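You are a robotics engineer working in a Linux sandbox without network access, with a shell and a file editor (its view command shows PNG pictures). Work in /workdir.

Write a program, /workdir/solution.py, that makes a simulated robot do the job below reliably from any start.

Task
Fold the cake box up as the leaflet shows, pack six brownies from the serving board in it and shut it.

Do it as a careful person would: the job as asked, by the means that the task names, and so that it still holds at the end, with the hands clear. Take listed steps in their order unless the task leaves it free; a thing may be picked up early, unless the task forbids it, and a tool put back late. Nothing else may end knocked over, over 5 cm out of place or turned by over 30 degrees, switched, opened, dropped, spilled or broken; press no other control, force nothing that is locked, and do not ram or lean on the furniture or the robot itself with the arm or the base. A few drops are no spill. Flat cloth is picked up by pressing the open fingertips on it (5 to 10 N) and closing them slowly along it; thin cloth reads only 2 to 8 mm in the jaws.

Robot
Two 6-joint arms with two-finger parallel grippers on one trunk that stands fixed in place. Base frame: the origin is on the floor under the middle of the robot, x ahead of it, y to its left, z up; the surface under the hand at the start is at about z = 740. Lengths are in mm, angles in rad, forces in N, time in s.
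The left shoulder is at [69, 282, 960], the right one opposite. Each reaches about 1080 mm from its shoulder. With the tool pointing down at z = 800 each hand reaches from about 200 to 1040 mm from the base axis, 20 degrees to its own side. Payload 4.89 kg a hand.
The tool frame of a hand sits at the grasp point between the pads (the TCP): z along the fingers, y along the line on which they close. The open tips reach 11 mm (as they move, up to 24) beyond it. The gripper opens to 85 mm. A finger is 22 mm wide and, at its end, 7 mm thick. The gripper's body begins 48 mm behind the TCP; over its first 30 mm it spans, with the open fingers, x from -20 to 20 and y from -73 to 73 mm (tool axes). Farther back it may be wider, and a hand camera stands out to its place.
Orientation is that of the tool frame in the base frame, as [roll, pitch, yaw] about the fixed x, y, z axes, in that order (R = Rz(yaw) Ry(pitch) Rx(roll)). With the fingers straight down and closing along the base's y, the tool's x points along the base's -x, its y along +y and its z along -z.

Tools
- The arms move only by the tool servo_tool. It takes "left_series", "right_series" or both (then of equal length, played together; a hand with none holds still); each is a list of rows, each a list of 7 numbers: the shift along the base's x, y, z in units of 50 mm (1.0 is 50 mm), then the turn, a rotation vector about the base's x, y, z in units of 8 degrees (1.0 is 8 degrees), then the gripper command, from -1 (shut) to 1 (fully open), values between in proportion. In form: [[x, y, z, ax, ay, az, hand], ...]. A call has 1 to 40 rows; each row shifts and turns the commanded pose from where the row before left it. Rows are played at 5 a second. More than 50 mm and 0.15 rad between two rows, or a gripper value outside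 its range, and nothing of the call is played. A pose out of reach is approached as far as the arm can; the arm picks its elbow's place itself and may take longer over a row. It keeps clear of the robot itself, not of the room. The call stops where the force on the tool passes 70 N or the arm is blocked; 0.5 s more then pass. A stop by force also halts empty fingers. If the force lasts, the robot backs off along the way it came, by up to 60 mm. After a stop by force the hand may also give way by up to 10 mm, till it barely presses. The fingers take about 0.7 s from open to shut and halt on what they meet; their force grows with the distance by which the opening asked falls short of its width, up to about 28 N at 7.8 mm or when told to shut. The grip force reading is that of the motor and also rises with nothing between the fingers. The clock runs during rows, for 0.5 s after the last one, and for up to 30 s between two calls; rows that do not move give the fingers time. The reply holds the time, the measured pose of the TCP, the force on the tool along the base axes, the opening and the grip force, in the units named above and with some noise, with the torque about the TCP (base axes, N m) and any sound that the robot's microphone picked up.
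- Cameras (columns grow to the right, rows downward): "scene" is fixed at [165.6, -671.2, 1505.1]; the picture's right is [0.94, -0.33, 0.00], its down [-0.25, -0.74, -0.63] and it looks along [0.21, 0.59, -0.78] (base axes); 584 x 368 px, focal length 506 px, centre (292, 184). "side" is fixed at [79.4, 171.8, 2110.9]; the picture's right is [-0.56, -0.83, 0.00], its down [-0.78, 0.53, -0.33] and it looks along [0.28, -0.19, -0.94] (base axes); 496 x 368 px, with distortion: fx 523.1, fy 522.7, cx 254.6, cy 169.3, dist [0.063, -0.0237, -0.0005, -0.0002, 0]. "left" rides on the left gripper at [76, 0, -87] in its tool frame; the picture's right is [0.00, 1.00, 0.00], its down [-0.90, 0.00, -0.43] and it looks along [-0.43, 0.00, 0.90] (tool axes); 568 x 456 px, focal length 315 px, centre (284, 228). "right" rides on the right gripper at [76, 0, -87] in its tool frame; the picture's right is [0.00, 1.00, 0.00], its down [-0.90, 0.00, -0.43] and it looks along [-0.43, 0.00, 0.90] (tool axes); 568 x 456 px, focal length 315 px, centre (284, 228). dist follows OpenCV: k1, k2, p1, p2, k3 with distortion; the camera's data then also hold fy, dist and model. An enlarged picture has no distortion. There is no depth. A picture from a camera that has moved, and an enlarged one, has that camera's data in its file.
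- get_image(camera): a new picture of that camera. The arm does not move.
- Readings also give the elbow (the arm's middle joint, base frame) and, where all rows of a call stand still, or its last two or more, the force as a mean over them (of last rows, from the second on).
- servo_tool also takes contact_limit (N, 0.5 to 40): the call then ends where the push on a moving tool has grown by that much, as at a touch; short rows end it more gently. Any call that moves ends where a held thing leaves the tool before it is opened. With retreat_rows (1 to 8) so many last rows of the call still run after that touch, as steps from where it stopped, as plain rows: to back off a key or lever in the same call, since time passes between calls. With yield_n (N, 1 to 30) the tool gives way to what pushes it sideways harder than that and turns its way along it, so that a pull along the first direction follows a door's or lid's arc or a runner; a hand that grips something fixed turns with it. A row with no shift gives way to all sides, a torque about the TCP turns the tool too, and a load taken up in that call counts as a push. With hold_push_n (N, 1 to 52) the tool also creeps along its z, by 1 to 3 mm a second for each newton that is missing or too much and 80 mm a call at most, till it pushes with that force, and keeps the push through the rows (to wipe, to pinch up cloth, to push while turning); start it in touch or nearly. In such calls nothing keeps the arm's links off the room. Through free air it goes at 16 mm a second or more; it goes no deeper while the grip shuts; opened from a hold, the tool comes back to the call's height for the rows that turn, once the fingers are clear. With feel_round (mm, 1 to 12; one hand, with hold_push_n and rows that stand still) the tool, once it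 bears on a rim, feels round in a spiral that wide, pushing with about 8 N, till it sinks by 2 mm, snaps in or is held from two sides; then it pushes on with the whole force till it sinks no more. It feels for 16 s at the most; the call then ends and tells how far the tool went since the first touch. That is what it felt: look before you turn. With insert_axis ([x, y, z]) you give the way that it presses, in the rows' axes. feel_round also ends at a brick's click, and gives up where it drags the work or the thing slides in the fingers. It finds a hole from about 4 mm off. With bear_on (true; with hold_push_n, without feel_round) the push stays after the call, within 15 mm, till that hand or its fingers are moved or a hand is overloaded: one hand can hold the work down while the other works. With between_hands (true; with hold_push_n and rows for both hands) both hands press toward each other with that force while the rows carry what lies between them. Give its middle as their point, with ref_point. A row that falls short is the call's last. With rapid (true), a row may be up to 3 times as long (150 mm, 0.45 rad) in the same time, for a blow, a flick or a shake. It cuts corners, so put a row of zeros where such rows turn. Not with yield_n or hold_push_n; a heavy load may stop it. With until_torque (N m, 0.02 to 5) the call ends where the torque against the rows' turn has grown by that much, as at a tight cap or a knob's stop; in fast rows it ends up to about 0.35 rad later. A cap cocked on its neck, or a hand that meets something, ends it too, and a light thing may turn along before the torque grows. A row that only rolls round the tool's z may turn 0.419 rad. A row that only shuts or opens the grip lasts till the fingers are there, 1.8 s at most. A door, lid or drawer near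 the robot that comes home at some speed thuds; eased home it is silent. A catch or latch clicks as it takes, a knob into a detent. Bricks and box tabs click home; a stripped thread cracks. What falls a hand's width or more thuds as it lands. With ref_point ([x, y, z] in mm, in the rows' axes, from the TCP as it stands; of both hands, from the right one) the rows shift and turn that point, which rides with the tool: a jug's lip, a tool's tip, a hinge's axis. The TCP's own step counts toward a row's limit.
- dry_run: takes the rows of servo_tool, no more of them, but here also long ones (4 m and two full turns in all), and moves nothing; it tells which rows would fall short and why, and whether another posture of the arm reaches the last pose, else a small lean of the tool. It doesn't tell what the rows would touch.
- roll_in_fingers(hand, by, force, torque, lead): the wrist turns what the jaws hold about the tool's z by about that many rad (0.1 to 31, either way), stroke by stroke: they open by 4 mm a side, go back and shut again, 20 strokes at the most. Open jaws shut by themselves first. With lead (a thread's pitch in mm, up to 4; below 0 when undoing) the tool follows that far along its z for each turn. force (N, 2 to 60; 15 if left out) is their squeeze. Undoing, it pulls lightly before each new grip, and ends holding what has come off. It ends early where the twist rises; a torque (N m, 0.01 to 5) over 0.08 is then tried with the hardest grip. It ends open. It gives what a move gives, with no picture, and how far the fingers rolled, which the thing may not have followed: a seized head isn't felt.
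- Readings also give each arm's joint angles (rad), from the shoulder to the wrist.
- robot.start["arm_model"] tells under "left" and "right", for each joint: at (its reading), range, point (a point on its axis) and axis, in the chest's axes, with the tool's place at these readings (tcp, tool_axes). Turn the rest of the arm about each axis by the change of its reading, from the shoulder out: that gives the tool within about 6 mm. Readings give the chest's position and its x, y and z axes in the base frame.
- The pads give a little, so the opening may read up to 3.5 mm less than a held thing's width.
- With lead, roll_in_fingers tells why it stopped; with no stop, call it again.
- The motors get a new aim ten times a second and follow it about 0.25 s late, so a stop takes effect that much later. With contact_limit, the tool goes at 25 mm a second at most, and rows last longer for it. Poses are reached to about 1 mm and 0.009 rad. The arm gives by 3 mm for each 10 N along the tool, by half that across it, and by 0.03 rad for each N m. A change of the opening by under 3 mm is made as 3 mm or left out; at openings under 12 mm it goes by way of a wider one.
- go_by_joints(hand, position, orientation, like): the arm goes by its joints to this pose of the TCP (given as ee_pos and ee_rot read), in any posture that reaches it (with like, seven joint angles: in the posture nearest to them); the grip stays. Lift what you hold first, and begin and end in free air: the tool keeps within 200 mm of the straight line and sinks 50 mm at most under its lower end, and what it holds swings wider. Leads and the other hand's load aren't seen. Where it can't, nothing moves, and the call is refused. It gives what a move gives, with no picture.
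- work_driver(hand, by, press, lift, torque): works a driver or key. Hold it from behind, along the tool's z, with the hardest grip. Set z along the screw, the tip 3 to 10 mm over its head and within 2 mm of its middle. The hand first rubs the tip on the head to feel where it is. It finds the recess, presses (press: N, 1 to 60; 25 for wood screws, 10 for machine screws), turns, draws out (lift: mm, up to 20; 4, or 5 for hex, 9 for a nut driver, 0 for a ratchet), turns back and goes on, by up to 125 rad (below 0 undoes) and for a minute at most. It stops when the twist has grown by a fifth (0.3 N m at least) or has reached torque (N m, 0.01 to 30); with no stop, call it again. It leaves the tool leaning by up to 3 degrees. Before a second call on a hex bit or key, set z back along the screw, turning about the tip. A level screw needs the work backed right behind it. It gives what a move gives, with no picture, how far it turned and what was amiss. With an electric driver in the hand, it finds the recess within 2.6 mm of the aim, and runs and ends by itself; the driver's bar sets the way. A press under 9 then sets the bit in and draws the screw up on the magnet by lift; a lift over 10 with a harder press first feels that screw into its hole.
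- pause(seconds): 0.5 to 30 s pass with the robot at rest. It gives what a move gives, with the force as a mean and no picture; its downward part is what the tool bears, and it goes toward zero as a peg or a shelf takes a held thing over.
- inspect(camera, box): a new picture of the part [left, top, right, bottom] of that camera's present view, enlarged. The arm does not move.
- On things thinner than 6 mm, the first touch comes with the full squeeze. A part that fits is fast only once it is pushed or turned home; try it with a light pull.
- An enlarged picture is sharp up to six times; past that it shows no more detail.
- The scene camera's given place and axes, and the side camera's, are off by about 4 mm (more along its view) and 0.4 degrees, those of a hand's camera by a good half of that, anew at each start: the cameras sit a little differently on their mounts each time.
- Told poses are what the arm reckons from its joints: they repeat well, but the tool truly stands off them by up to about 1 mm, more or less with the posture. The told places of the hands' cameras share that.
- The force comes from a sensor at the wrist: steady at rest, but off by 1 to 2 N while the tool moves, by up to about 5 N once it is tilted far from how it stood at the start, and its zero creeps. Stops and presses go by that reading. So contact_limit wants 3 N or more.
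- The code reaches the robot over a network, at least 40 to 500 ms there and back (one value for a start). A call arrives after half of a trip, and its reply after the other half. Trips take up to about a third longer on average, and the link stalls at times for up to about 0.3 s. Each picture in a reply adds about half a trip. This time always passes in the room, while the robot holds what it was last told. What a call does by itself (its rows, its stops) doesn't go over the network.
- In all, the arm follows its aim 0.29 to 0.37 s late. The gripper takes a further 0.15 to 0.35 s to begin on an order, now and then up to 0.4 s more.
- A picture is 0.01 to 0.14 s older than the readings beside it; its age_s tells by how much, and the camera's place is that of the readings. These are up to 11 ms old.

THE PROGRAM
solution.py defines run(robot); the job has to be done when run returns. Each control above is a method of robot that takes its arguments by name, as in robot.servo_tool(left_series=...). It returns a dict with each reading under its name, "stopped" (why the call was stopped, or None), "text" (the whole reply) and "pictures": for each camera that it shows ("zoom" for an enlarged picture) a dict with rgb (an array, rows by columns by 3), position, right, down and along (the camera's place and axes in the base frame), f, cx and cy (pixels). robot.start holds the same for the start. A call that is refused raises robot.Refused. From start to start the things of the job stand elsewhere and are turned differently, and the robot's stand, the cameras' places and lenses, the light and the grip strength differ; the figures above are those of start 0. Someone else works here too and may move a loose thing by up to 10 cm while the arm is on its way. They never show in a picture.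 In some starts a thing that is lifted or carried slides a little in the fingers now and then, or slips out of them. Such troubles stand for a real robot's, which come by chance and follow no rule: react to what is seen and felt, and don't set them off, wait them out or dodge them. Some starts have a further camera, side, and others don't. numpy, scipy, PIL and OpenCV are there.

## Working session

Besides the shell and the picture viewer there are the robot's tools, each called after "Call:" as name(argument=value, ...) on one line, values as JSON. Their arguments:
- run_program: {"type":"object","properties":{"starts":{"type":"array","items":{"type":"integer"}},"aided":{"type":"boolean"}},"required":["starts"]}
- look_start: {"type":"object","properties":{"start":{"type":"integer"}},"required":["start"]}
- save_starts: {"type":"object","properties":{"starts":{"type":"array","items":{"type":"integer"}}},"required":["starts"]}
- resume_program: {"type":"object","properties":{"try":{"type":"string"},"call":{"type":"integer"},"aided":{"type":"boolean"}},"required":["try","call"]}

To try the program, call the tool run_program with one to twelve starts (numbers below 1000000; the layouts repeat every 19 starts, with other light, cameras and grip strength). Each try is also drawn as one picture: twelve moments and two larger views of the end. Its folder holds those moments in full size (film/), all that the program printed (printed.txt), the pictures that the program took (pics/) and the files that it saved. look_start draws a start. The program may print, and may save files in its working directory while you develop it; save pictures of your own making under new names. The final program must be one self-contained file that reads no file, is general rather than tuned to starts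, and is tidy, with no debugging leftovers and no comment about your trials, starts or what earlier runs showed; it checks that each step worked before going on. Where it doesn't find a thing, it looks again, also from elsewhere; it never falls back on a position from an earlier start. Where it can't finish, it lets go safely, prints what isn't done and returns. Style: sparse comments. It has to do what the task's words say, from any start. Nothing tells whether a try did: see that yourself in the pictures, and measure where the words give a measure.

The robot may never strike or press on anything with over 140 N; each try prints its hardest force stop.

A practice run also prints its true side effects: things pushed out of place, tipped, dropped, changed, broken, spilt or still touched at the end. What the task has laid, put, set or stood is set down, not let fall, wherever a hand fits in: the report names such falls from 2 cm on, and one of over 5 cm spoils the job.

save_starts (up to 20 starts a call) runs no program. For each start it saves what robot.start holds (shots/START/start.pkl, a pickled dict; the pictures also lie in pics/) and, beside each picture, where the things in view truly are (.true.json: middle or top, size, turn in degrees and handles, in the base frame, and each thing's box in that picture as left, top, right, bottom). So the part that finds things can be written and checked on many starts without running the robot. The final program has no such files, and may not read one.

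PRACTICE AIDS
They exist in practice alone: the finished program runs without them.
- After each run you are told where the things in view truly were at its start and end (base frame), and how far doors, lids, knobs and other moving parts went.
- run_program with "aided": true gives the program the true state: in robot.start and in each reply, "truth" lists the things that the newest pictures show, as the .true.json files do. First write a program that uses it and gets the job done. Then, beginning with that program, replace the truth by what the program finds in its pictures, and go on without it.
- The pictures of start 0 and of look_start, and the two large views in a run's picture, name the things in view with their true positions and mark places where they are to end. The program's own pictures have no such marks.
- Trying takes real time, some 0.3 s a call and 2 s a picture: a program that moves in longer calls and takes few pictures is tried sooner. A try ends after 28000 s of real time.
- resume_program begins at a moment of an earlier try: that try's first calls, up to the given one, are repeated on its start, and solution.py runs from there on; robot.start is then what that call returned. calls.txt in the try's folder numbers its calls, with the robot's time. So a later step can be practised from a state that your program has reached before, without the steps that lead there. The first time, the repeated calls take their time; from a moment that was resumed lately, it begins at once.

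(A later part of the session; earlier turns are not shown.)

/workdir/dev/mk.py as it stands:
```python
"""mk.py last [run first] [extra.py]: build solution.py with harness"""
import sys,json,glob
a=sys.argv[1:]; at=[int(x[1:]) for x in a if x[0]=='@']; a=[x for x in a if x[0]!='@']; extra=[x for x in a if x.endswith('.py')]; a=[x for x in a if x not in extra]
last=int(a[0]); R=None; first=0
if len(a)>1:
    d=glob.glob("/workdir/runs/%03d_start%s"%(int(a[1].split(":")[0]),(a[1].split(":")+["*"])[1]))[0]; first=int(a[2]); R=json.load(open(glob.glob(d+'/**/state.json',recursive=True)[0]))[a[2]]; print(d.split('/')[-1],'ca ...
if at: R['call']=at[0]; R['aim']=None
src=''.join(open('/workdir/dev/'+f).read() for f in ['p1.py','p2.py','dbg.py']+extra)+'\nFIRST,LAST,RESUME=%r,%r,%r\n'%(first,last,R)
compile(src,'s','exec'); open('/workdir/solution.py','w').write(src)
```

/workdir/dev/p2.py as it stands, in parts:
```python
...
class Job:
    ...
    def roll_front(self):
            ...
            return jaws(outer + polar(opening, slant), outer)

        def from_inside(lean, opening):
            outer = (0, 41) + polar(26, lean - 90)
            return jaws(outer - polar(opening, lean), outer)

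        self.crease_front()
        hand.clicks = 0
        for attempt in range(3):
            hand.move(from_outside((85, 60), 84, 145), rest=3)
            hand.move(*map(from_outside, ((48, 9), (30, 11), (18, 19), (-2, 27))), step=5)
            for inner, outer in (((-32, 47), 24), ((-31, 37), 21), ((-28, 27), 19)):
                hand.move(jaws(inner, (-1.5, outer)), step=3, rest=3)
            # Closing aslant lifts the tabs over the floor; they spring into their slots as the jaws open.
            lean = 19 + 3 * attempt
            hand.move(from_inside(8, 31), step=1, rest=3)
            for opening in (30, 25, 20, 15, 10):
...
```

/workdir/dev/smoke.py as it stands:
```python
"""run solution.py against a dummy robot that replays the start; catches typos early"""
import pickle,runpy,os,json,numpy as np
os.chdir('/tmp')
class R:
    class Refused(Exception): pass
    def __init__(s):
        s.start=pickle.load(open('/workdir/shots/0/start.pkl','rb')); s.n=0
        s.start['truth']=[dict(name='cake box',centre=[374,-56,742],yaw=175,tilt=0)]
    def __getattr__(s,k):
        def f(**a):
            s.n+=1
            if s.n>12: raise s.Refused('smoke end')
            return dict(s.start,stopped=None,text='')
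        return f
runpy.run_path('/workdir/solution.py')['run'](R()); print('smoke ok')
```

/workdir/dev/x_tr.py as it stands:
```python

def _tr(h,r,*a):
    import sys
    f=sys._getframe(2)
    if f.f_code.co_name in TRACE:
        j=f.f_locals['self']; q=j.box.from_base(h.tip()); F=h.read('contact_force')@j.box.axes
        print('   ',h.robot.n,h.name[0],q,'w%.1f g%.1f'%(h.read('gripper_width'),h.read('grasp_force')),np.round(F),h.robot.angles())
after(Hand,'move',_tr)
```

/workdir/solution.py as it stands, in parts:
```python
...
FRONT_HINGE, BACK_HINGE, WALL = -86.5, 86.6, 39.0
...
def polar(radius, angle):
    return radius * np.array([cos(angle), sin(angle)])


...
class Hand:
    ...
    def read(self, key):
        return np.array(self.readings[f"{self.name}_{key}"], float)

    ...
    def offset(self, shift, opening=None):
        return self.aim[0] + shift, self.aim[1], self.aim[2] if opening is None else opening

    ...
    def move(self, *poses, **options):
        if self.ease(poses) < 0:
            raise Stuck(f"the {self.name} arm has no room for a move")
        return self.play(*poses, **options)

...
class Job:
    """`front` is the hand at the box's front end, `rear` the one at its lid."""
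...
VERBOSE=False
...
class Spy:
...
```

```bash
cd /workdir; ls pics | head -50; cat runs/068_start25/log.txt | sed -n 1,120p
```

```text
  loc 5 r [1.2 0.4] -0.6 f41 
  cal r [ 2.3 -2.6  2.2] [-0.9 -0.5 -0.3] [-1.  -0.5] -0.5
  loc 12 l [-0.4 -3. ] -0.6 f83 
  cal l [-1.7  0.7 -1.4] [-0.3  3.8  1.9] [ 0.7 -0.9] -0.5
DONE 0 finding the things call 16 t31 
  loc 23 r [-1.2 -0.2] -0.5 f64 
  panel 38 True Rbe=-12 Rfe=-12 Rs=85
  loc 40 r [-1.3 -0.3] -0.4 f69 Rfe=-12 Rs=85
  flat? 0.00
  loc 44 l [ 0.7 -0.3] -0.5 f100 Rbe=-12 Rfe=-12 Rs=85
  boxmove 48 [416.  47.] [455. -10.]
  loc 52 l [-0.2 -0.5] 0.0 f97 Rbe=-12 Rfe=-12 Rs=85
  loc 59 l [-0.2 -0.8] 0.1 f89 Rbe=-12 Rfe=-12 Rs=85
  panel 74 True Lbe=-17 Lfe=-17 Ls=87 Rbe=-12 Rfe=-12 Rs=85
  loc 76 l [ 0.4 -0.1] -0.4 f56 Lbe=-17 Ls=87 Rbe=-12 Rfe=-12 Rs=85
  flat? 0.05
DONE 1 the sides call 77 t204 Lbe=-17 Ls=87 Rbe=-12 Rfe=-12 Rs=85
  loc 84 r [-0.7  0.4] -0.4 f41 Lfe=-17 Ls=87 Rfe=-12 Rs=85
  earcheck 1 1 0.00 0.05
  earcheck -1 1 0.71 0.05
  ear 87 Lbe=81 Lfe=-17 Ls=82 Rfe=-12 Rs=85
  ear 90 Lfe=-17 Ls=82 Rbe=83 Rfe=-12 Rs=80
  loc 92 r [-0.4  0.3] -0.3 f52 Lbe=81 Lfe=-17 Ls=82 Rfe=-12 Rs=80
  earcheck -1 1 0.00 0.35
  earcheck 1 1 0.00 0.49
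  loc 100 l [ 1.1 -0.1] -0.6 f19 Lbe=81 Ls=82 Rbe=83 Rs=80
  earcheck 1 -1 0.20 0.03
  earcheck -1 -1 0.95 0.07
  ear 105 Lbe=81 Ls=82 Rbe=83 Rfe=82 Rs=86
  ear 110 Lbe=81 Lfe=82 Ls=87 Rbe=83 Rs=86
  loc 112 l [ 0.6 -0.7] 0.3 f28 Lbe=81 Lfe=82 Ls=87 Rbe=83 Rfe=82 Rs=86
  earcheck 1 -1 0.00 0.79
  earcheck -1 -1 0.00 0.48
DONE 2 the ears call 112 t303 Lbe=81 Lfe=82 Ls=87 Rbe=83 Rfe=82 Rs=86
    116 l [   0.3 -186.6    0.8] w0.0 g20.5 [-1.  0. -0.] inw=10 Lbe=81 Ls=87 Rbe=83 Rs=86 wtop=3
    117 l [   0.2 -111.4   22.1] w0.0 g15.0 [ 1. -2.  2.] fw=4 inw=133 Lbe=81 Lfe=82 Rbe=83 Rfe=82 wtop=18
    118 l [   0.4 -187.2   68.5] w0.0 g20.1 [-0.  1.  0.] inw=68 Lbe=81 Ls=87 Rbe=83 Rs=86 wtop=8
    119 l [   0.7 -131.8   11. ] w64.3 g0.1 [1. 0. 0.] inw=68 Lbe=81 Lfe=82 Rbe=83 Rfe=82 wtop=8
    120 l [   0.1 -131.    10.6] w3.2 g19.4 [  0. -14.   1.] fw=2 inw=80 Lbe=81 Lfe=82 Rbe=83 Rfe=82 wtop=10
    121 l [   0.3 -101.5   47.7] w3.2 g20.5 [-1. -9. 11.] fw=63 inw=49 Lbe=81 Lfe=85 Rbe=83 Rfe=85 wtop=9
    122 l [   0.1 -115.6   39.8] w2.8 g19.1 [ 1. -5.  3.] fw=44 inw=54 Lbe=81 Lfe=82 Rbe=83 Rfe=82 wtop=7
    123 l [   0.7 -113.9   38.6] w50.4 g0.0 [ 1. -0. -0.] fw=30 inw=58 Lbe=81 Lfe=82 Rbe=83 Rfe=82 wtop=7
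    124 l [   0.3 -109.7   98.6] w64.0 g0.1 [ 1.  0. -1.] fw=30 inw=58 Lbe=81 Ls=84 Rbe=83 Rs=84 wtop=7
    125 l [  -0.1 -135.7   82.3] w84.0 g0.1 [1. 1. 1.] fw=30 inw=58 Lbe=81 Ls=84 Rbe=83 Rs=84 wtop=7
    126 l [  0.3 -57.3  56.3] w85.2 g3.0 [-0. -5. -4.] fw=91 inw=58 Lbe=81 Lfe=90 Rbe=83 Rfe=90 wtop=7
    127 l [  0.3 -73.1  35.7] w43.6 g14.8 [  0. -13.   8.] fw=78 inw=93 Lbe=81 Lfe=87 Rbe=83 Rfe=87 wtop=2
    128 l [  0.3 -73.5  30.1] w39.2 g14.9 [ -1. -13.   7.] fw=77 inw=106 Lbe=81 Lfe=87 Rbe=83 Rfe=87 wtop=4
    129 l [  0.3 -72.9  24.7] w34.8 g22.9 [ 0. -8. 10.] fw=80 inw=116 Lbe=81 Lfe=88 Rbe=83 Rfe=88 wtop=6
    130 l [  1.1 -73.6  11.8] w34.0 g7.9 [ 0. -5.  1.] fw=91 inw=68 Lbe=81 Lfe=90 Rbe=83 Rfe=90 wtop=6
    131 l [  1.2 -79.8  10.8] w33.5 g10.6 [ 2. -7.  6.] fw=91 inw=72 Lbe=81 Lfe=94 Rbe=83 Rfe=94 wtop=12
    132 l [  1.  -82.5  11.5] w33.2 g14.1 [ 2. -6.  4.] fw=91 inw=71 Lbe=81 Lfe=96 Rbe=83 Rfe=96 wtop=12
    133 l [  1.3 -83.2  11.3] w33.2 g13.0 [-1. -1.  0.] fw=91 inw=72 Lbe=81 Lfe=90 Rbe=83 Rfe=90 wtop=12
    134 l [  1.4 -85.7  11.6] w33.5 g12.5 [-1. -1.  1.] fw=89 inw=74 Lbe=81 Lfe=89 Rbe=83 Rfe=89 wtop=11
    135 l [  1.1 -87.5  13.3] w33.2 g11.2 [0. 2. 1.] fw=86 inw=73 Lbe=81 Lfe=89 Rbe=83 Rfe=89 wtop=11
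    136 l [  1.5 -80.6  17.1] w31.6 g5.1 [-0. -1. -2.] fw=78 inw=63 Lbe=81 Lfe=88 Rbe=83 Rfe=88 wtop=7
  STOP 137 stopped in row 3 (left hand): the held thing left the tool; the commanded pose is now the measured one
    138 l [ -0.2 -83.1  70.1] w28.4 g0.0 [ 1. -0. -1.] bw=1 fw=54 inw=57 Lbe=81 Lfe=84 Rbe=83 Rfe=83 wtop=6
    139 l [ -0.  -81.3  69.5] w0.0 g20.1 [ 1.  0. -0.] bw=1 fw=52 inw=66 Lbe=81 Lfe=84 Rbe=83 Rfe=83 wtop=7
    140 l [  0.6 -81.6  29.1] w0.0 g20.7 [0. 0. 0.] bw=1 fw=48 inw=66 Lbe=81 Lfe=83 Rbe=83 Rfe=82 wtop=7
    141 l [  0.4 -81.5  89.8] w0.0 g20.3 [ 1.  0. -0.] bw=1 fw=48 inw=66 Lbe=81 Ls=86 Rbe=83 Rs=85 wtop=7
    142 l [  -0.2 -136.7   83.5] w84.0 g0.1 [ 1.  1. -0.] bw=1 fw=48 inw=66 Lbe=81 Ls=86 Rbe=83 Rs=85 wtop=7
    143 l [  0.1 -58.5  57.1] w84.8 g2.8 [ 0. -3. -4.] bw=1 fw=90 inw=66 Lbe=81 Lfe=90 Rbe=83 Rfe=90 wtop=7
    144 l [ -0.2 -79.8  40.3] w17.6 g4.4 [-0. -3.  2.] fw=91 inw=86 Lbe=81 Lfe=93 Rbe=83 Rfe=94 wtop=8
    145 l [ -0.4 -80.   34.6] w18.4 g7.7 [ 0. -1.  3.] fw=90 inw=113 Lbe=81 Lfe=91 Rbe=83 Rfe=91 wtop=14
    146 l [ -0.  -71.8  40.6] w41.2 g3.5 [-0. -5. -5.] fw=91 inw=69 Lbe=81 Lfe=91 Rbe=83 Rfe=91 wtop=8
    147 l [  0.1 -70.   35. ] w38.4 g1.5 [ 1. -3.  2.] fw=91 inw=82 Lbe=81 Lfe=94 Rbe=83 Rfe=95 wtop=9
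  STOP 148 stopped in row 4 (left hand): the held thing left the tool; the commanded pose is now the measured one
    149 l [ -0.1 -71.3  30.3] w32.5 g2.4 [ 2. -5.  5.] fw=91 inw=99 Lbe=81 Lfe=91 Rbe=83 Rfe=91 wtop=11
  STOP 150 stopped in row 5 (left hand): the held thing left the tool; the commanded pose is now the measured one
    150 l [ -0.1 -72.8  24.9] w31.6 g1.4 [0. 2. 2.] fw=88 inw=113 Lbe=81 Lfe=89 Rbe=83 Rfe=89 wtop=12
    151 l [  0.2 -75.7  13.4] w32.8 g1.6 [1. 3. 1.] fw=90 inw=122 Lbe=81 Lfe=89 Rbe=83 Rfe=89 wtop=16
    152 l [ -0.1 -80.9  12.3] w32.5 g6.7 [1. 9. 0.] fw=90 inw=125 Lbe=81 Lfe=90 Rbe=83 Rfe=90 wtop=20
    153 l [  0.  -82.3  11. ] w32.0 g23.4 [ 0. 12. -0.] fw=90 inw=127 Lbe=81 Lfe=90 Rbe=83 Rfe=90 wtop=20
    154 l [  0.4 -84.4  10.4] w31.6 g22.2 [-1. 15. -5.] fw=90 inw=128 Lbe=81 Lfe=90 Rbe=83 Rfe=90 wtop=19
    155 l [  0.6 -85.5  10.9] w31.2 g21.4 [-1. 19. -6.] bw=1 fw=90 inw=129 Lbe=81 Lfe=90 Rbe=83 Rfe=90 wtop=20
    156 l [  1.2 -86.9  11.7] w30.4 g24.1 [-1. 22. -6.] bw=2 fw=90 inw=129 Lbe=81 Lfe=90 Rbe=83 Rfe=90 wtop=21
    157 l [  0.3 -79.5  16.8] w33.5 g12.3 [ 3. 20. -6.] bw=1 fw=83 inw=117 Lbe=81 Lfe=89 Rbe=83 Rfe=89 wtop=11
    158 l [  0.4 -83.1  65.4] w37.6 g25.3 [ -0.   7. -12.] bw=13 fw=57 inw=110 Lbe=81 Lfe=85 Rbe=83 Rfe=85 wtop=11
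    159 l [  0.5 -82.6  65.4] w37.6 g24.5 [ -0.   5. -11.] bw=14 fw=57 inw=110 Lbe=81 Lfe=85 Rbe=83 Rfe=85 wtop=11
    160 l [ -0. -83.  29.] w37.6 g24.7 [-0.  1. -6.] bw=1 fw=74 inw=106 Lbe=81 Lfe=88 Rbe=83 Rfe=87 wtop=10
  STOP 161 stopped in row 4 (left hand): the held thing left the tool; the commanded pose is now the measured one
    161 l [ -0.6 -82.5  89. ] w0.0 g20.4 [1. 0. 1.] bw=1 fw=52 inw=76 Lbe=81 Rbe=83 Rfe=83 Rs=85 wtop=8
    162 l [  -0.2 -137.4   83.7] w84.4 g0.1 [0. 1. 0.] bw=1 fw=52 inw=76 Lbe=81 Rbe=83 Rfe=83 Rs=85 wtop=8
    163 l [ -0.4 -62.2  57.7] w85.6 g3.2 [  0. -14.  -4.] bw=1 fw=91 inw=76 Lbe=81 Lfe=99 Rbe=83 Rfe=96 wtop=8
    164 l [ -0.1 -79.9  40.8] w16.8 g1.2 [ 0. -3.  2.] bw=1 fw=98 inw=76 Lbe=81 Lfe=126 Rbe=83 Rfe=127 wtop=9
    165 l [ -0.1 -80.6  40.2] w17.2 g5.6 [ 1. -4.  4.] bw=1 fw=97 inw=76 Lbe=81 Lfe=125 Rbe=83 Rfe=124 wtop=9
    166 l [ -0.  -73.3  41.5] w41.2 g3.2 [ 1. -9.  3.] bw=1 fw=96 inw=75 Lbe=81 Lfe=113 Rbe=83 Rfe=113 wtop=8
    167 l [ -0.4 -70.8  35.8] w39.2 g2.7 [-0. -6.  4.] bw=1 fw=98 inw=74 Lbe=81 Lfe=122 Rbe=83 Rfe=123 wtop=8
    168 l [ -0.1 -70.   36.2] w37.2 g11.0 [ 5. -5. 23.] bw=1 fw=98 inw=73 Lbe=81 Lfe=125 Rbe=83 Rfe=126 wtop=12
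    169 l [ -0.4 -69.4  38.7] w32.5 g18.2 [ 7. -5. 41.] bw=1 fw=98 inw=73 Lbe=81 Lfe=127 Rbe=83 Rfe=128 wtop=13
    170 l [ -0.6 -71.8  14.5] w52.4 g4.1 [ 0. -1.  8.] bw=1 fw=94 inw=83 Lbe=81 Lfe=122 Rbe=83 Rfe=121 wtop=8
    171 l [ -0.1 -80.6  12.6] w52.8 g1.2 [ 1. -1.  7.] bw=1 fw=96 inw=83 Lbe=81 Lfe=126 Rbe=83 Rfe=124 wtop=9
    172 l [ -0.2 -82.3  12.9] w52.4 g1.7 [1. 2. 6.] bw=1 fw=95 inw=85 Lbe=81 Lfe=124 Rbe=83 Rfe=123 wtop=10
  STOP 173 stopped in row 1 (left hand): the held thing left the tool; the commanded pose is now the measured one
    174 l [ -0.5 -87.7  14.1] w48.4 g3.9 [1. 1. 7.] bw=1 fw=91 inw=88 Lbe=81 Lfe=119 Rbe=83 Rfe=117 wtop=10
    175 l [ -0.5 -90.   14.5] w48.0 g3.7 [1. 2. 5.] bw=1 fw=88 inw=91 Lbe=81 Lfe=116 Rbe=83 Rfe=114 wtop=10
    176 l [ -0.6 -92.7  15.9] w46.8 g2.2 [-1.  1.  6.] bw=1 fw=84 inw=96 Lbe=81 Lfe=110 Rbe=83 Rfe=108 wtop=10
    177 l [ -0.6 -84.2  18.2] w40.8 g7.4 [3. 1. 3.] bw=1 fw=81 inw=112 Lbe=81 Lfe=88 Rbe=83 Rfe=88 wtop=11
  STOP 178 stopped in row 4 (left hand): the held thing left the tool; the commanded pose is now the measured one
    178 l [ -0.7 -84.5  59. ] w31.2 g0.2 [ 1.  1. -1.] bw=1 fw=61 inw=78 Lbe=81 Lfe=86 Rbe=83 Rfe=85 wtop=9
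    179 l [  0.  -82.1  69.9] w0.0 g18.3 [ 0.  0. -0.] bw=1 fw=56 inw=76 Lbe=81 Lfe=85 Rbe=83 Rfe=84 wtop=9
    180 l [ -0.3 -81.1  37.2] w0.0 g18.1 [-0.  0.  3.] bw=1 fw=42 inw=113 Lbe=81 Lfe=84 Rbe=83 Rfe=85 wtop=11
    181 l [  0.7 -81.7  90. ] w0.0 g18.2 [ 2. -0. -0.] bw=1 fw=46 inw=76 Lbe=81 Rbe=83 Rfe=83 Rs=86 wtop=9
FAIL Stuck('the tabs did not click into their slots') call 181 bw=1 fw=46 inw=76 Lbe=81 Rbe=83 Rfe=83 Rs=86 wtop=9 [('roll_front', 842)]
```

View /workdir/start0/pics/000_scene.png

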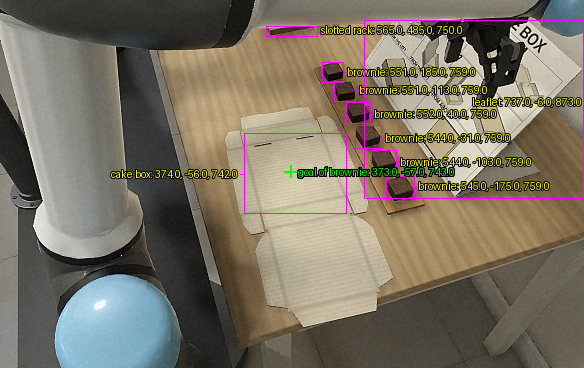

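```bash
cd /workdir/dev; cat > x_exp.py <<'E'
TRACE=['roll_front','cf']; VERBOSE=True
def cf(self):
    hand, pinch = self.front, self.at_front
    hand.aim=pinch(40,13)
    for aa in ((0,10,20,30),(40,50,60),(70,80,88)):
        hand.move(*(pinch(*polar(WALL+6.8,a)+(0,13)) for a in aa), step=4, rest=2)
    hand.move(pinch(1.5,59,0,13), rest=3)
    hand.move(pinch(1.5,43,0,13), step=3, rest=2)
    hand.move(pinch(1.5,43), rest=5)
    def on(a,lean,d=2.5): return pinch(*polar(WALL,a)+(0,1.5)+polar(d,90+lean),lean)
    for aa in ((80,70,60),(50,40,30),(20,10,5)):
        hand.move(*(on(a,0) for a in aa), step=4, rest=2)
    for l,d in ((10,2.5),(20,3.5),(30,5),(40,7)):
        hand.move(on(5,l,d), step=1, rest=2)
    hand.move(*(on(a,30,6) for a in range(10,61,10)), step=4, rest=2)
    hand.move(on(45,15,6), step=4)
    hand.move(hand.offset(0,50), rest=3)
    hand.move(pinch(25,100,0,64), step=15)
Job.crease_front=cf
def _tr2(s): return ' '.join(w for w in _a(s).split() if w.split('=')[0] in('fw','inw','wtop','Lfe'))
_a=Spy.angles; Spy.angles=_tr2
E
python mk.py 3 68:25 3 @120 x_tr.py x_exp.py && sed -i 's/for attempt in range(3):/for attempt in range(1):/' ../solution.py && python smoke.py | tail -1
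```

```text
068_start25 call 112
smoke ok
```

Call:
resume_program(try="068_start25", call=120, aided=true)

```text
start 25: the program ran to its end; ended at 422 s after 34 calls; force stops 0; side effects: brownie box is still touched; picture: runs/075_start25/film.png
truly, at the start (base frame, mm): cake box middle [414.0, 48.0, 741.0], turned 153.0 degrees; brownie middle [651.0, 30.0, 759.0], turned -86.0 degrees; cake box inside top [413.0, 46.0, 743.0], turned 153.0 degrees; brownie middle [644.0, 102.0, 759.0], turned -91.0 degrees; brownie middle [649.0, -42.0, 759.0], turned -82.0 degrees; brownie middle [636.0, 173.0, 759.0], turned -84.0 degrees; brownie middle [656.0, -114.0, 759.0], turned -89.0 degrees; brownie middle [664.0, -186.0, 759.0], turned -85.0 degrees; cake box left front ear middle [552.0, 99.0, 741.0], turned to -0.0 degrees (shut 90.0, open 0.0); cake box inner wall middle [482.0, 183.0, 741.0], turned to 0.0 degrees (shut 90.0, open 0.0); snowman head middle [653.0, 413.0, 767.0], turned -90.0 degrees; cake box wall top middle [472.0, 163.0, 741.0], turned to 0.0 degrees (shut 90.0, open 0.0); cake box front wall middle [462.0, 143.0, 741.0], turned to -0.0 degrees (shut 90.0, open 0.0); fence panel middle [705.0, 438.0, 766.0], turned -90.0 degrees; fir tree middle [749.0, 438.0, 790.0], turned -90.0 degrees; serving board middle [652.0, -6.0, 744.0], turned -87.0 degrees
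truly, at the end (base frame, mm): cake box middle [457.0, -5.0, 741.0], turned -175.0 degrees; brownie middle [651.0, 30.0, 759.0], turned -86.0 degrees; cake box inside top [457.0, -7.0, 743.0], turned -175.0 degrees; brownie middle [644.0, 102.0, 759.0], turned -91.0 degrees; brownie middle [649.0, -42.0, 759.0], turned -82.0 degrees; brownie middle [636.0, 173.0, 759.0], turned -84.0 degrees; brownie middle [656.0, -114.0, 759.0], turned -89.0 degrees; brownie middle [664.0, -186.0, 759.0], turned -85.0 degrees; cake box back wall middle [466.0, -111.0, 742.0], turned to 1.5 degrees (shut 90.0, open 0.0); cake box right back ear middle [403.0, -96.0, 763.0], turned to 83.1 degrees (shut 90.0, open 0.0); cake box left back ear middle [525.0, -86.0, 762.0], turned to 80.9 degrees (shut 90.0, open 0.0); cake box inner wall middle [447.0, 98.0, 792.0], turned to 70.8 degrees (shut 90.0, open 0.0); cake box wall top middle [447.0, 108.0, 774.0], turned to 6.2 degrees (shut 90.0, open 0.0); cake box front wall middle [448.0, 94.0, 757.0], turned to 50.0 degrees (shut 90.0, open 0.0); cake box right side middle [374.0, -12.0, 761.0], turned to 84.6 degrees (shut 90.0, open 0.0); cake box left side middle [539.0, 2.0, 761.0], turned to 85.9 degrees (shut 90.0, open 0.0)
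truly, parts that move: cake box left front ear turns from 90 (shut) to 0 (open) degrees: -0 at the start, -0 to 100.5 on the way, 87.6 at the end; cake box inner wall turns from 90 (shut) to 0 (open) degrees: 0 at the start, 0 to 124.6 on the way, 70.8 at the end; cake box wall top turns from 90 (shut) to 0 (open) degrees: 0 at the start, 0 to 13.9 on the way, 6.2 at the end; cake box front wall turns from 90 (shut) to 0 (open) degrees: -0 at the start, -0.3 to 91.6 on the way, 50 at the end; cake box back wall turns from 90 (shut) to 0 (open) degrees: 0.5 at the start, 0.5 to 15.5 on the way, 1.5 at the end; cake box right back ear turns from 90 (shut) to 0 (open) degrees: 83.4 at the start, 83.1 to 83.4 on the way, 83.1 at the end; cake box left back ear turns from 90 (shut) to 0 (open) degrees: 81.1 at the start, 80.9 to 81.1 on the way, 80.9 at the end; cake box right front ear turns from 90 (shut) to 0 (open) degrees: 81.8 at the start, 81.7 to 99.2 on the way, 87.2 at the end
wtop=14
    129 l [   0.3 -121.7   23.5] w6.8 g17.9 [-1. -7.  6.] inw=98 Lfe=82 wtop=12
    130 l [  -0.9 -127.4   16.1] w5.6 g16.2 [  2. -12.  28.] inw=99 Lfe=82
    131 l [  -1.1 -127.5   13.3] w4.0 g14.6 [ -0. -13.  21.] inw=104 Lfe=82 wtop=1
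    132 l [  -1.1 -126.4   12.6] w3.2 g13.6 [ -2. -11.  18.] inw=111 Lfe=82 wtop=2
    133 l [  -1.1 -124.4   12. ] w3.2 g13.4 [-0. -9. 13.] inw=117 Lfe=82 wtop=5
    134 l [  -0.9 -122.9   11.2] w2.8 g13.9 [-2. -7.  9.] inw=123 Lfe=82 wtop=9
    135 l [  -1.1 -107.    42.8] w6.4 g17.2 [ -2. -13.  11.] fw=45 inw=75 Lfe=82 wtop=10
    136 l [  -0.9 -116.7   35.6] w6.4 g17.5 [ -2. -12.   6.] fw=29 inw=76 Lfe=82 wtop=11
    137 l [  -1.1 -115.6   38.4] w50.0 g0.0 [-0. -0. -0.] fw=22 inw=63 Lfe=82 wtop=8
    138 l [   0.5 -111.4   98.5] w64.3 g0.1 [ 0. -0.  0.] fw=22 inw=63 wtop=8
    139 l [  -0.2 -137.    82.1] w84.4 g0.1 [ 0.  1. -0.] fw=22 inw=63 wtop=8
    140 l [ -0.4 -58.4  56.7] w85.2 g2.3 [ 1. -5. -3.] fw=89 inw=63 Lfe=89 wtop=8
    141 l [ -0.6 -73.1  36. ] w42.8 g15.3 [  3. -13.   8.] fw=78 inw=93 Lfe=87 wtop=4
    142 l [ -0.7 -71.5  29.5] w32.0 g2.7 [ 1. -6.  7.] fw=92 inw=100 Lfe=100 wtop=12
  STOP 143 stopped in row 5 (left hand): the held thing left the tool; the commanded pose is now the measured one
    143 l [ -0.1 -74.   21.4] w36.4 g20.2 [-1. -4.  1.] fw=74 inw=108 Lfe=87 wtop=6
    144 l [ -0.1 -74.2  14.9] w35.2 g11.7 [ 3. -2.  5.] fw=88 inw=116 Lfe=89 wtop=9
    145 l [  0.1 -78.5  12.6] w34.8 g13.7 [ 3. -1.  4.] fw=89 inw=122 Lfe=90 wtop=13
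    146 l [ -0.4 -80.   12. ] w34.8 g23.8 [2. 7. 0.] fw=88 inw=124 Lfe=89 wtop=13
    147 l [ -0.1 -80.7  11.5] w34.4 g23.2 [ 1. 10.  0.] fw=88 inw=124 Lfe=89 wtop=13
    148 l [  0.2 -82.   11.6] w34.4 g23.4 [ 1. 13.  0.] fw=88 inw=124 Lfe=89 wtop=13
    149 l [  0.2 -83.8  12. ] w34.4 g23.6 [ 0. 17. -4.] fw=88 inw=125 Lfe=89 wtop=13
    150 l [  0.1 -78.5  17.5] w34.4 g13.4 [-0. 11. -2.] fw=81 inw=117 Lfe=88 wtop=8
    151 l [  0.  -79.4  67.2] w37.6 g24.6 [  1.   8. -10.] fw=56 inw=110 Lfe=85 wtop=10
    152 l [ -0.  -78.7  67.5] w37.6 g24.6 [  0.   3. -10.] fw=56 inw=110 Lfe=85 wtop=10
    153 l [  0.3 -80.2  30. ] w37.6 g24.9 [-0.  0. -6.] fw=75 inw=106 Lfe=88 wtop=8
  STOP 154 stopped in row 4 (left hand): the held thing left the tool; the commanded pose is now the measured one
    154 l [  0.5 -79.5  90.1] w0.0 g20.1 [1. 0. 0.] fw=50 inw=71 wtop=6
FAIL Stuck('the tabs did not click into their slots') call 154 fw=50 inw=71 wtop=6 [('roll_front', 839)]
```

```bash
cd /workdir; head -14 runs/075_start25/log.txt; sed -n 1,200p runs/068_start23/log.txt | grep -n "^    1[0-9][0-9] " | head -32
```

```text
    122 l [   0.6 -125.1   32.2] w3.2 g19.8 [-0.  3. -7.] fw=30 inw=52 Lfe=82 wtop=8
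    123 l [   0.4 -109.3   51.3] w2.8 g19.6 [ 0. -1. -7.] fw=57 inw=27 Lfe=84 wtop=5
    124 l [  0.4 -88.7  56.6] w3.2 g20.1 [ 2. -3. -7.] fw=85 Lfe=89 wtop=4
    125 l [  0.2 -87.8  57.2] w13.2 g1.2 [-0. -2. -0.] fw=70 inw=42 Lfe=86 wtop=8
    126 l [  0.3 -91.2  47.6] w18.8 g16.4 [  3. -11.  19.] fw=54 inw=75 Lfe=83 wtop=14
    127 l [  0.3 -91.1  47.5] w18.8 g24.7 [  3. -11.  18.] fw=54 inw=75 Lfe=83 wtop=14
    128 l [   0.  -107.8   38.2] w12.8 g15.1 [ 1. -6.  5.] fw=27 inw=88 Lfe=82 wtop=14
    129 l [   0.3 -121.7   23.5] w6.8 g17.9 [-1. -7.  6.] inw=98 Lfe=82 wtop=12
    130 l [  -0.9 -127.4   16.1] w5.6 g16.2 [  2. -12.  28.] inw=99 Lfe=82
    131 l [  -1.1 -127.5   13.3] w4.0 g14.6 [ -0. -13.  21.] inw=104 Lfe=82 wtop=1
    132 l [  -1.1 -126.4   12.6] w3.2 g13.6 [ -2. -11.  18.] inw=111 Lfe=82 wtop=2
    133 l [  -1.1 -124.4   12. ] w3.2 g13.4 [-0. -9. 13.] inw=117 Lfe=82 wtop=5
    134 l [  -0.9 -122.9   11.2] w2.8 g13.9 [-2. -7.  9.] inw=123 Lfe=82 wtop=9
    135 l [  -1.1 -107.    42.8] w6.4 g17.2 [ -2. -13.  11.] fw=45 inw=75 Lfe=82 wtop=10
37:    125 l [   0.1 -187.5    1.3] w0.0 g30.0 [ 1.  0. -0.] fw=1 inw=-2 Lbe=80 Ls=87 Rbe=84 Rs=86 wtop=12
38:    126 l [   0.2 -111.9   22.2] w0.0 g26.4 [ 1. -2.  2.] fw=1 inw=9 Lbe=80 Lfe=86 Rbe=84 Rfe=86 wtop=132
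39:    127 l [  -0.1 -187.1   69. ] w0.0 g30.1 [ 0.  1. -1.] inw=2 Lbe=80 Ls=87 Rbe=84 Rs=86 wtop=67
40:    128 l [  -0.3 -132.    11.3] w64.8 g0.0 [-0.  0. -0.] inw=2 Lbe=80 Lfe=80 Rbe=84 Rfe=82 wtop=67
41:    129 l [  -0.5 -124.2   11.7] w2.7 g31.8 [-1.  7. -2.] fw=4 inw=7 Lbe=80 Lfe=80 Rbe=84 Rfe=82 wtop=79
42:    130 l [ -0.4 -99.7  42.7] w2.7 g32.1 [-2. -1. -6.] bw=1 fw=61 inw=2 Lbe=80 Lfe=84 Rbe=84 Rfe=84 wtop=58
43:    131 l [  -0.2 -112.5   37.2] w2.7 g31.9 [-1.  8. -8.] bw=1 fw=40 inw=5 Lbe=80 Lfe=80 Rbe=84 Rfe=82 wtop=59
44:    132 l [   0.3 -114.5   38.6] w50.5 g0.1 [-0.  1. -0.] bw=1 fw=28 inw=1 Lbe=80 Lfe=80 Rbe=84 Rfe=82 wtop=60
45:    133 l [  -0.1 -110.3   99.1] w64.5 g0.0 [ 1.  1. -1.] bw=1 fw=28 inw=1 Lbe=80 Ls=84 Rbe=84 Rs=84 wtop=60
46:    134 l [   0.1 -136.1   82.9] w84.0 g0.1 [ 1.  2. -1.] bw=1 fw=28 inw=1 Lbe=80 Ls=84 Rbe=84 Rs=84 wtop=60
47:    135 l [  0.2 -57.7  57.3] w84.8 g4.1 [-0. -3. -4.] bw=1 fw=87 inw=1 Lbe=80 Lfe=93 Rbe=84 Rfe=92 wtop=60
48:    136 l [ -0.1 -69.4  37.1] w37.3 g4.6 [-1. -2.  5.] bw=1 fw=92 inw=9 Lbe=80 Lfe=104 Rbe=84 Rfe=104 wtop=68
49:    137 l [  0.1 -70.1  31.5] w33.2 g3.0 [ 2. -2.  9.] bw=1 fw=91 inw=9 Lbe=80 Lfe=103 Rbe=84 Rfe=104 wtop=86
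51:    139 l [ -0.1 -72.   25.8] w27.3 g2.1 [2. 3. 5.] bw=1 fw=91 inw=20 Lbe=80 Lfe=94 Rbe=84 Rfe=94 wtop=99
52:    140 l [ -0.3 -74.   15. ] w30.5 g1.2 [0. 2. 4.] bw=1 fw=91 inw=47 Lbe=80 Lfe=91 Rbe=84 Rfe=91 wtop=99
53:    141 l [ -0.7 -77.1  15.7] w31.3 g3.5 [1. 9. 7.] bw=1 fw=90 inw=54 Lbe=80 Lfe=90 Rbe=84 Rfe=90 wtop=99
54:    142 l [ -0.6 -79.2  15.7] w29.2 g18.8 [-1. 10.  5.] bw=1 fw=88 inw=65 Lbe=80 Lfe=89 Rbe=84 Rfe=89 wtop=94
55:    143 l [ -0.6 -82.8  16.6] w21.9 g8.0 [-1.  6.  8.] bw=1 fw=89 inw=97 Lbe=80 Lfe=89 Rbe=84 Rfe=89 wtop=74
56:    144 l [ -0.5 -85.   16.2] w17.3 g8.1 [-1.  9.  4.] bw=1 fw=90 inw=102 Lbe=80 Lfe=90 Rbe=84 Rfe=90 wtop=78
57:    145 l [ -0.6 -84.7  16.2] w15.9 g36.7 [ 0. 13. -1.] bw=1 fw=91 inw=106 Lbe=80 Lfe=90 Rbe=84 Rfe=90 wtop=74
59:    146 l [ -0.3 -82.9  20. ] w30.8 g0.0 [ 0.  1. -1.] bw=1 fw=89 inw=97 Lbe=80 Lfe=90 Rbe=84 Rfe=90 wtop=82
60:    147 l [ -0.2 -82.5  71. ] w30.8 g0.0 [ 0.  0. -2.] bw=1 fw=89 inw=97 Lbe=80 Lfe=90 Rbe=84 Rfe=90 wtop=82
61:    148 l [ -0.1 -81.3  71.2] w0.0 g29.7 [ 0.  0. -2.] bw=1 fw=89 inw=97 Lbe=80 Lfe=90 Rbe=84 Rfe=90 wtop=82
62:    149 l [ -0.2 -80.6  42.5] w0.0 g29.7 [-0.  2.  1.] bw=1 fw=89 inw=94 Lbe=80 Lfe=90 Rbe=84 Rfe=90 wtop=85
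63:    150 l [  0.7 -82.3  89.4] w0.0 g30.1 [ 0.  1. -1.] bw=1 fw=89 inw=94 Lbe=80 Ls=89 Rbe=84 Rs=89 wtop=85
```

```bash
cd /workdir/dev; python - <<'E'
s=open('x_exp.py').read()
s=s.replace("(70,80,88)","(70,80,91)")
s=s.replace("""    hand.move(pinch(1.5,59,0,13), rest=3)
    hand.move(pinch(1.5,43,0,13), step=3, rest=2)
    hand.move(pinch(1.5,43), rest=5)
""","""    hand.move(hand.offset(0,5), rest=4)
    hand.move(pinch(-1,50,0,5), step=3, rest=2)
    hand.move(pinch(-1,42.5,0,5), step=3, rest=2)
    hand.move(pinch(0,42.5), rest=5)
""")
open('x_exp.py','w').write(s)
E
python mk.py 3 68:25 3 @120 x_tr.py x_exp.py && sed -i 's/for attempt in range(3):/for attempt in range(1):/' ../solution.py && python smoke.py | tail -1
```

```text
068_start25 call 112
smoke ok
```

Call:
resume_program(try="068_start25", call=120, aided=true)

```text
start 25: the program ran to its end; ended at 505 s after 37 calls; force stops 0; side effects: brownie box is still touched; picture: runs/076_start25/film.png
truly, at the start (base frame, mm): cake box middle [414.0, 48.0, 741.0], turned 153.0 degrees; brownie middle [651.0, 30.0, 759.0], turned -86.0 degrees; cake box inside top [413.0, 46.0, 743.0], turned 153.0 degrees; brownie middle [644.0, 102.0, 759.0], turned -91.0 degrees; brownie middle [649.0, -42.0, 759.0], turned -82.0 degrees; brownie middle [636.0, 173.0, 759.0], turned -84.0 degrees; brownie middle [656.0, -114.0, 759.0], turned -89.0 degrees; brownie middle [664.0, -186.0, 759.0], turned -85.0 degrees; cake box left front ear middle [552.0, 99.0, 741.0], turned to -0.0 degrees (shut 90.0, open 0.0); cake box inner wall middle [482.0, 183.0, 741.0], turned to 0.0 degrees (shut 90.0, open 0.0); snowman head middle [653.0, 413.0, 767.0], turned -90.0 degrees;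 cake box wall top middle [472.0, 163.0, 741.0], turned to 0.0 degrees (shut 90.0, open 0.0); cake box front wall middle [462.0, 143.0, 741.0], turned to -0.0 degrees (shut 90.0, open 0.0); fence panel middle [705.0, 438.0, 766.0], turned -90.0 degrees; fir tree middle [749.0, 438.0, 790.0], turned -90.0 degrees; serving board middle [652.0, -6.0, 744.0], turned -87.0 degrees
truly, at the end (base frame, mm): cake box middle [457.0, -10.0, 741.0], turned -175.0 degrees; brownie middle [651.0, 30.0, 759.0], turned -86.0 degrees; cake box inside top [457.0, -11.0, 743.0], turned -175.0 degrees; brownie middle [644.0, 102.0, 759.0], turned -91.0 degrees; brownie middle [649.0, -42.0, 759.0], turned -82.0 degrees; brownie middle [636.0, 173.0, 759.0], turned -84.0 degrees; brownie middle [656.0, -114.0, 759.0], turned -89.0 degrees; brownie middle [664.0, -186.0, 759.0], turned -85.0 degrees; cake box back wall middle [465.0, -115.0, 742.0], turned to 0.6 degrees (shut 90.0, open 0.0); cake box right back ear middle [403.0, -100.0, 762.0], turned to 83.2 degrees (shut 90.0, open 0.0); cake box left back ear middle [524.0, -91.0, 762.0], turned to 81.0 degrees (shut 90.0, open 0.0); cake box inner wall middle [448.0, 100.0, 788.0], turned to 41.4 degrees (shut 90.0, open 0.0); cake box wall top middle [447.0, 109.0, 768.0], turned to 41.8 degrees (shut 90.0, open 0.0); cake box front wall middle [449.0, 92.0, 753.0], turned to 36.8 degrees (shut 90.0, open 0.0); cake box right side middle [374.0, -16.0, 761.0], turned to 85.5 degrees (shut 90.0, open 0.0); cake box left side middle [539.0, -3.0, 761.0], turned to 87.0 degrees (shut 90.0, open 0.0)
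truly, parts that move: cake box left front ear turns from 90 (shut) to 0 (open) degrees: -0 at the start, -0 to 89.6 on the way, 85.6 at the end; cake box inner wall turns from 90 (shut) to 0 (open) degrees: 0 at the start, -2.4 to 93.6 on the way, 41.4 at the end; cake box wall top turns from 90 (shut) to 0 (open) degrees: 0 at the start, 0 to 80.9 on the way, 41.8 at the end; cake box front wall turns from 90 (shut) to 0 (open) degrees: -0 at the start, -0 to 89.2 on the way, 36.8 at the end; cake box back wall turns from 90 (shut) to 0 (open) degrees: 0.5 at the start, 0.5 to 1.7 on the way, 0.6 at the end; cake box right back ear turns from 90 (shut) to 0 (open) degrees: 83.4 at the start, 83.2 to 83.4 on the way, 83.2 at the end; cake box left back ear turns from 90 (shut) to 0 (open) degrees: 81.1 at the start, 81 to 81.1 on the way, 81 at the end; cake box right front ear turns from 90 (shut) to 0 (open) degrees: 81.8 at the start, 81.7 to 90 on the way, 85.9 at the end
w=88 Lfe=89 wtop=3
    130 l [   0.  -105.4   37.5] w3.6 g21.0 [2. 3. 0.] fw=62 inw=17 Lfe=85 wtop=12
    131 l [  -0.1 -120.4   26.1] w4.8 g22.1 [ 2. -1.  5.] fw=36 inw=39 Lfe=82 wtop=18
    132 l [   0.2 -127.7    9.4] w4.8 g21.8 [ 1. -6.  6.] fw=10 inw=45 Lfe=82 wtop=39
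    133 l [   0.1 -127.4    9.2] w4.8 g21.7 [ 2. -6.  6.] fw=8 inw=46 Lfe=82 wtop=49
    134 l [  -0.  -127.2    9.9] w4.8 g22.3 [ 2. -8.  8.] fw=9 inw=47 Lfe=82 wtop=58
    135 l [   0.1 -126.5   10.6] w4.8 g21.8 [ 3. -9.  7.] fw=9 inw=45 Lfe=82 wtop=69
    136 l [   0.1 -125.3   12.1] w4.4 g21.3 [  1. -11.   7.] fw=11 inw=42 Lfe=82 wtop=81
    137 l [  -0.4 -103.5   40.1] w3.6 g21.1 [ 3. -0. -1.] fw=63 inw=22 Lfe=84 wtop=35
    138 l [  -0.4 -112.1   35.3] w3.2 g20.4 [ 2.  3. -0.] fw=50 inw=21 Lfe=82 wtop=34
    139 l [  -0.6 -112.1   39.1] w50.0 g0.0 [ 0. -1. -0.] fw=33 inw=24 Lfe=82 wtop=35
    140 l [  -0.5 -112.3  101. ] w64.0 g0.0 [-0.  1.  0.] fw=33 inw=24 wtop=35
    141 l [  -0.3 -137.6   85.3] w84.4 g0.1 [0. 1. 1.] fw=33 inw=24 wtop=35
    142 l [ -0.5 -59.1  58.9] w85.2 g2.5 [ 0. -5. -4.] fw=88 inw=24 Lfe=90 wtop=35
    143 l [ -0.5 -75.1  38.3] w44.4 g21.1 [  0. -13.   7.] fw=75 inw=72 Lfe=86 wtop=22
    144 l [ -0.4 -75.5  31.3] w40.0 g22.3 [ -0. -15.   5.] fw=73 inw=86 Lfe=86 wtop=27
    145 l [ -0.4 -73.8  27.2] w37.2 g20.4 [ 1. -6. 10.] fw=77 inw=94 Lfe=88 wtop=28
    146 l [  0.1 -74.8  14.9] w34.4 g11.8 [ 1. -4.  5.] fw=89 inw=47 Lfe=90 wtop=25
    147 l [ -0.  -80.8  13.2] w34.0 g7.9 [ 1. -3.  4.] fw=89 inw=53 Lfe=89 wtop=30
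    148 l [  0. -83.  14.] w32.8 g12.8 [-1. -4.  4.] fw=89 inw=55 Lfe=89 wtop=26
    149 l [  0.2 -84.9  13.6] w32.8 g11.3 [-1. -3.  3.] fw=87 inw=57 Lfe=89 wtop=26
    150 l [  0.5 -87.9  13.6] w32.5 g10.8 [-2. -3.  0.] fw=83 inw=57 Lfe=89 wtop=29
    151 l [  0.8 -89.6  15.2] w31.6 g13.4 [-1. -2. -0.] fw=80 inw=55 Lfe=88 wtop=30
    152 l [  1.2 -82.   19.9] w30.8 g2.3 [ 0. -2. -1.] fw=74 inw=40 Lfe=88 wtop=28
  STOP 153 stopped in row 3 (left hand): the held thing left the tool; the commanded pose is now the measured one
    154 l [  0.6 -83.5  69.9] w30.0 g0.1 [ 1. -0. -0.] fw=50 inw=31 Lfe=84 wtop=37
    155 l [  0.  -81.5  70.3] w0.0 g19.8 [ 1.  0. -0.] fw=50 inw=35 Lfe=84 wtop=39
    156 l [  0.1 -81.   30.4] w0.0 g20.1 [-0.  2.  2.] fw=19 inw=81 Lfe=86 wtop=57
    157 l [ -0.  -81.9  89.8] w0.0 g20.1 [ 1.  0. -0.] fw=37 inw=41 wtop=42
FAIL Stuck('the tabs did not click into their slots') call 157 fw=37 inw=41 wtop=42 [('roll_front', 839)]
```

```bash
cd /workdir; head -12 runs/076_start25/log.txt
```

```text
    122 l [   0.3 -125.2   32. ] w3.2 g19.8 [ 0.  3. -7.] fw=30 inw=52 Lfe=82 wtop=8
    123 l [   0.4 -109.    50.7] w2.8 g19.6 [-1. -2. -6.] fw=58 inw=26 Lfe=84 wtop=5
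    124 l [  0.5 -86.3  56.5] w2.8 g20.1 [-0. -5. -7.] fw=88 inw=-2 Lfe=89 wtop=4
    125 l [  0.3 -85.7  56.8] w6.4 g2.1 [-0. -2. -1.] fw=85 inw=7 Lfe=89 wtop=6
    126 l [ -0.4 -85.2  51.1] w4.4 g3.7 [ 1. -3.  5.] fw=89 Lfe=89 wtop=5
  STOP 127 stopped in row 4 (left hand): the held thing left the tool; the commanded pose is now the measured one
    128 l [  0.3 -85.8  41.1] w6.0 g3.0 [-0. -3. -2.] fw=88 inw=5 Lfe=89 wtop=3
    129 l [  0.1 -87.5  41.7] w3.2 g20.1 [ 0. -3. -3.] fw=88 Lfe=89 wtop=3
    130 l [   0.  -105.4   37.5] w3.6 g21.0 [2. 3. 0.] fw=62 inw=17 Lfe=85 wtop=12
    131 l [  -0.1 -120.4   26.1] w4.8 g22.1 [ 2. -1.  5.] fw=36 inw=39 Lfe=82 wtop=18
    132 l [   0.2 -127.7    9.4] w4.8 g21.8 [ 1. -6.  6.] fw=10 inw=45 Lfe=82 wtop=39
    133 l [   0.1 -127.4    9.2] w4.8 g21.7 [ 2. -6.  6.] fw=8 inw=46 Lfe=82 wtop=49
```

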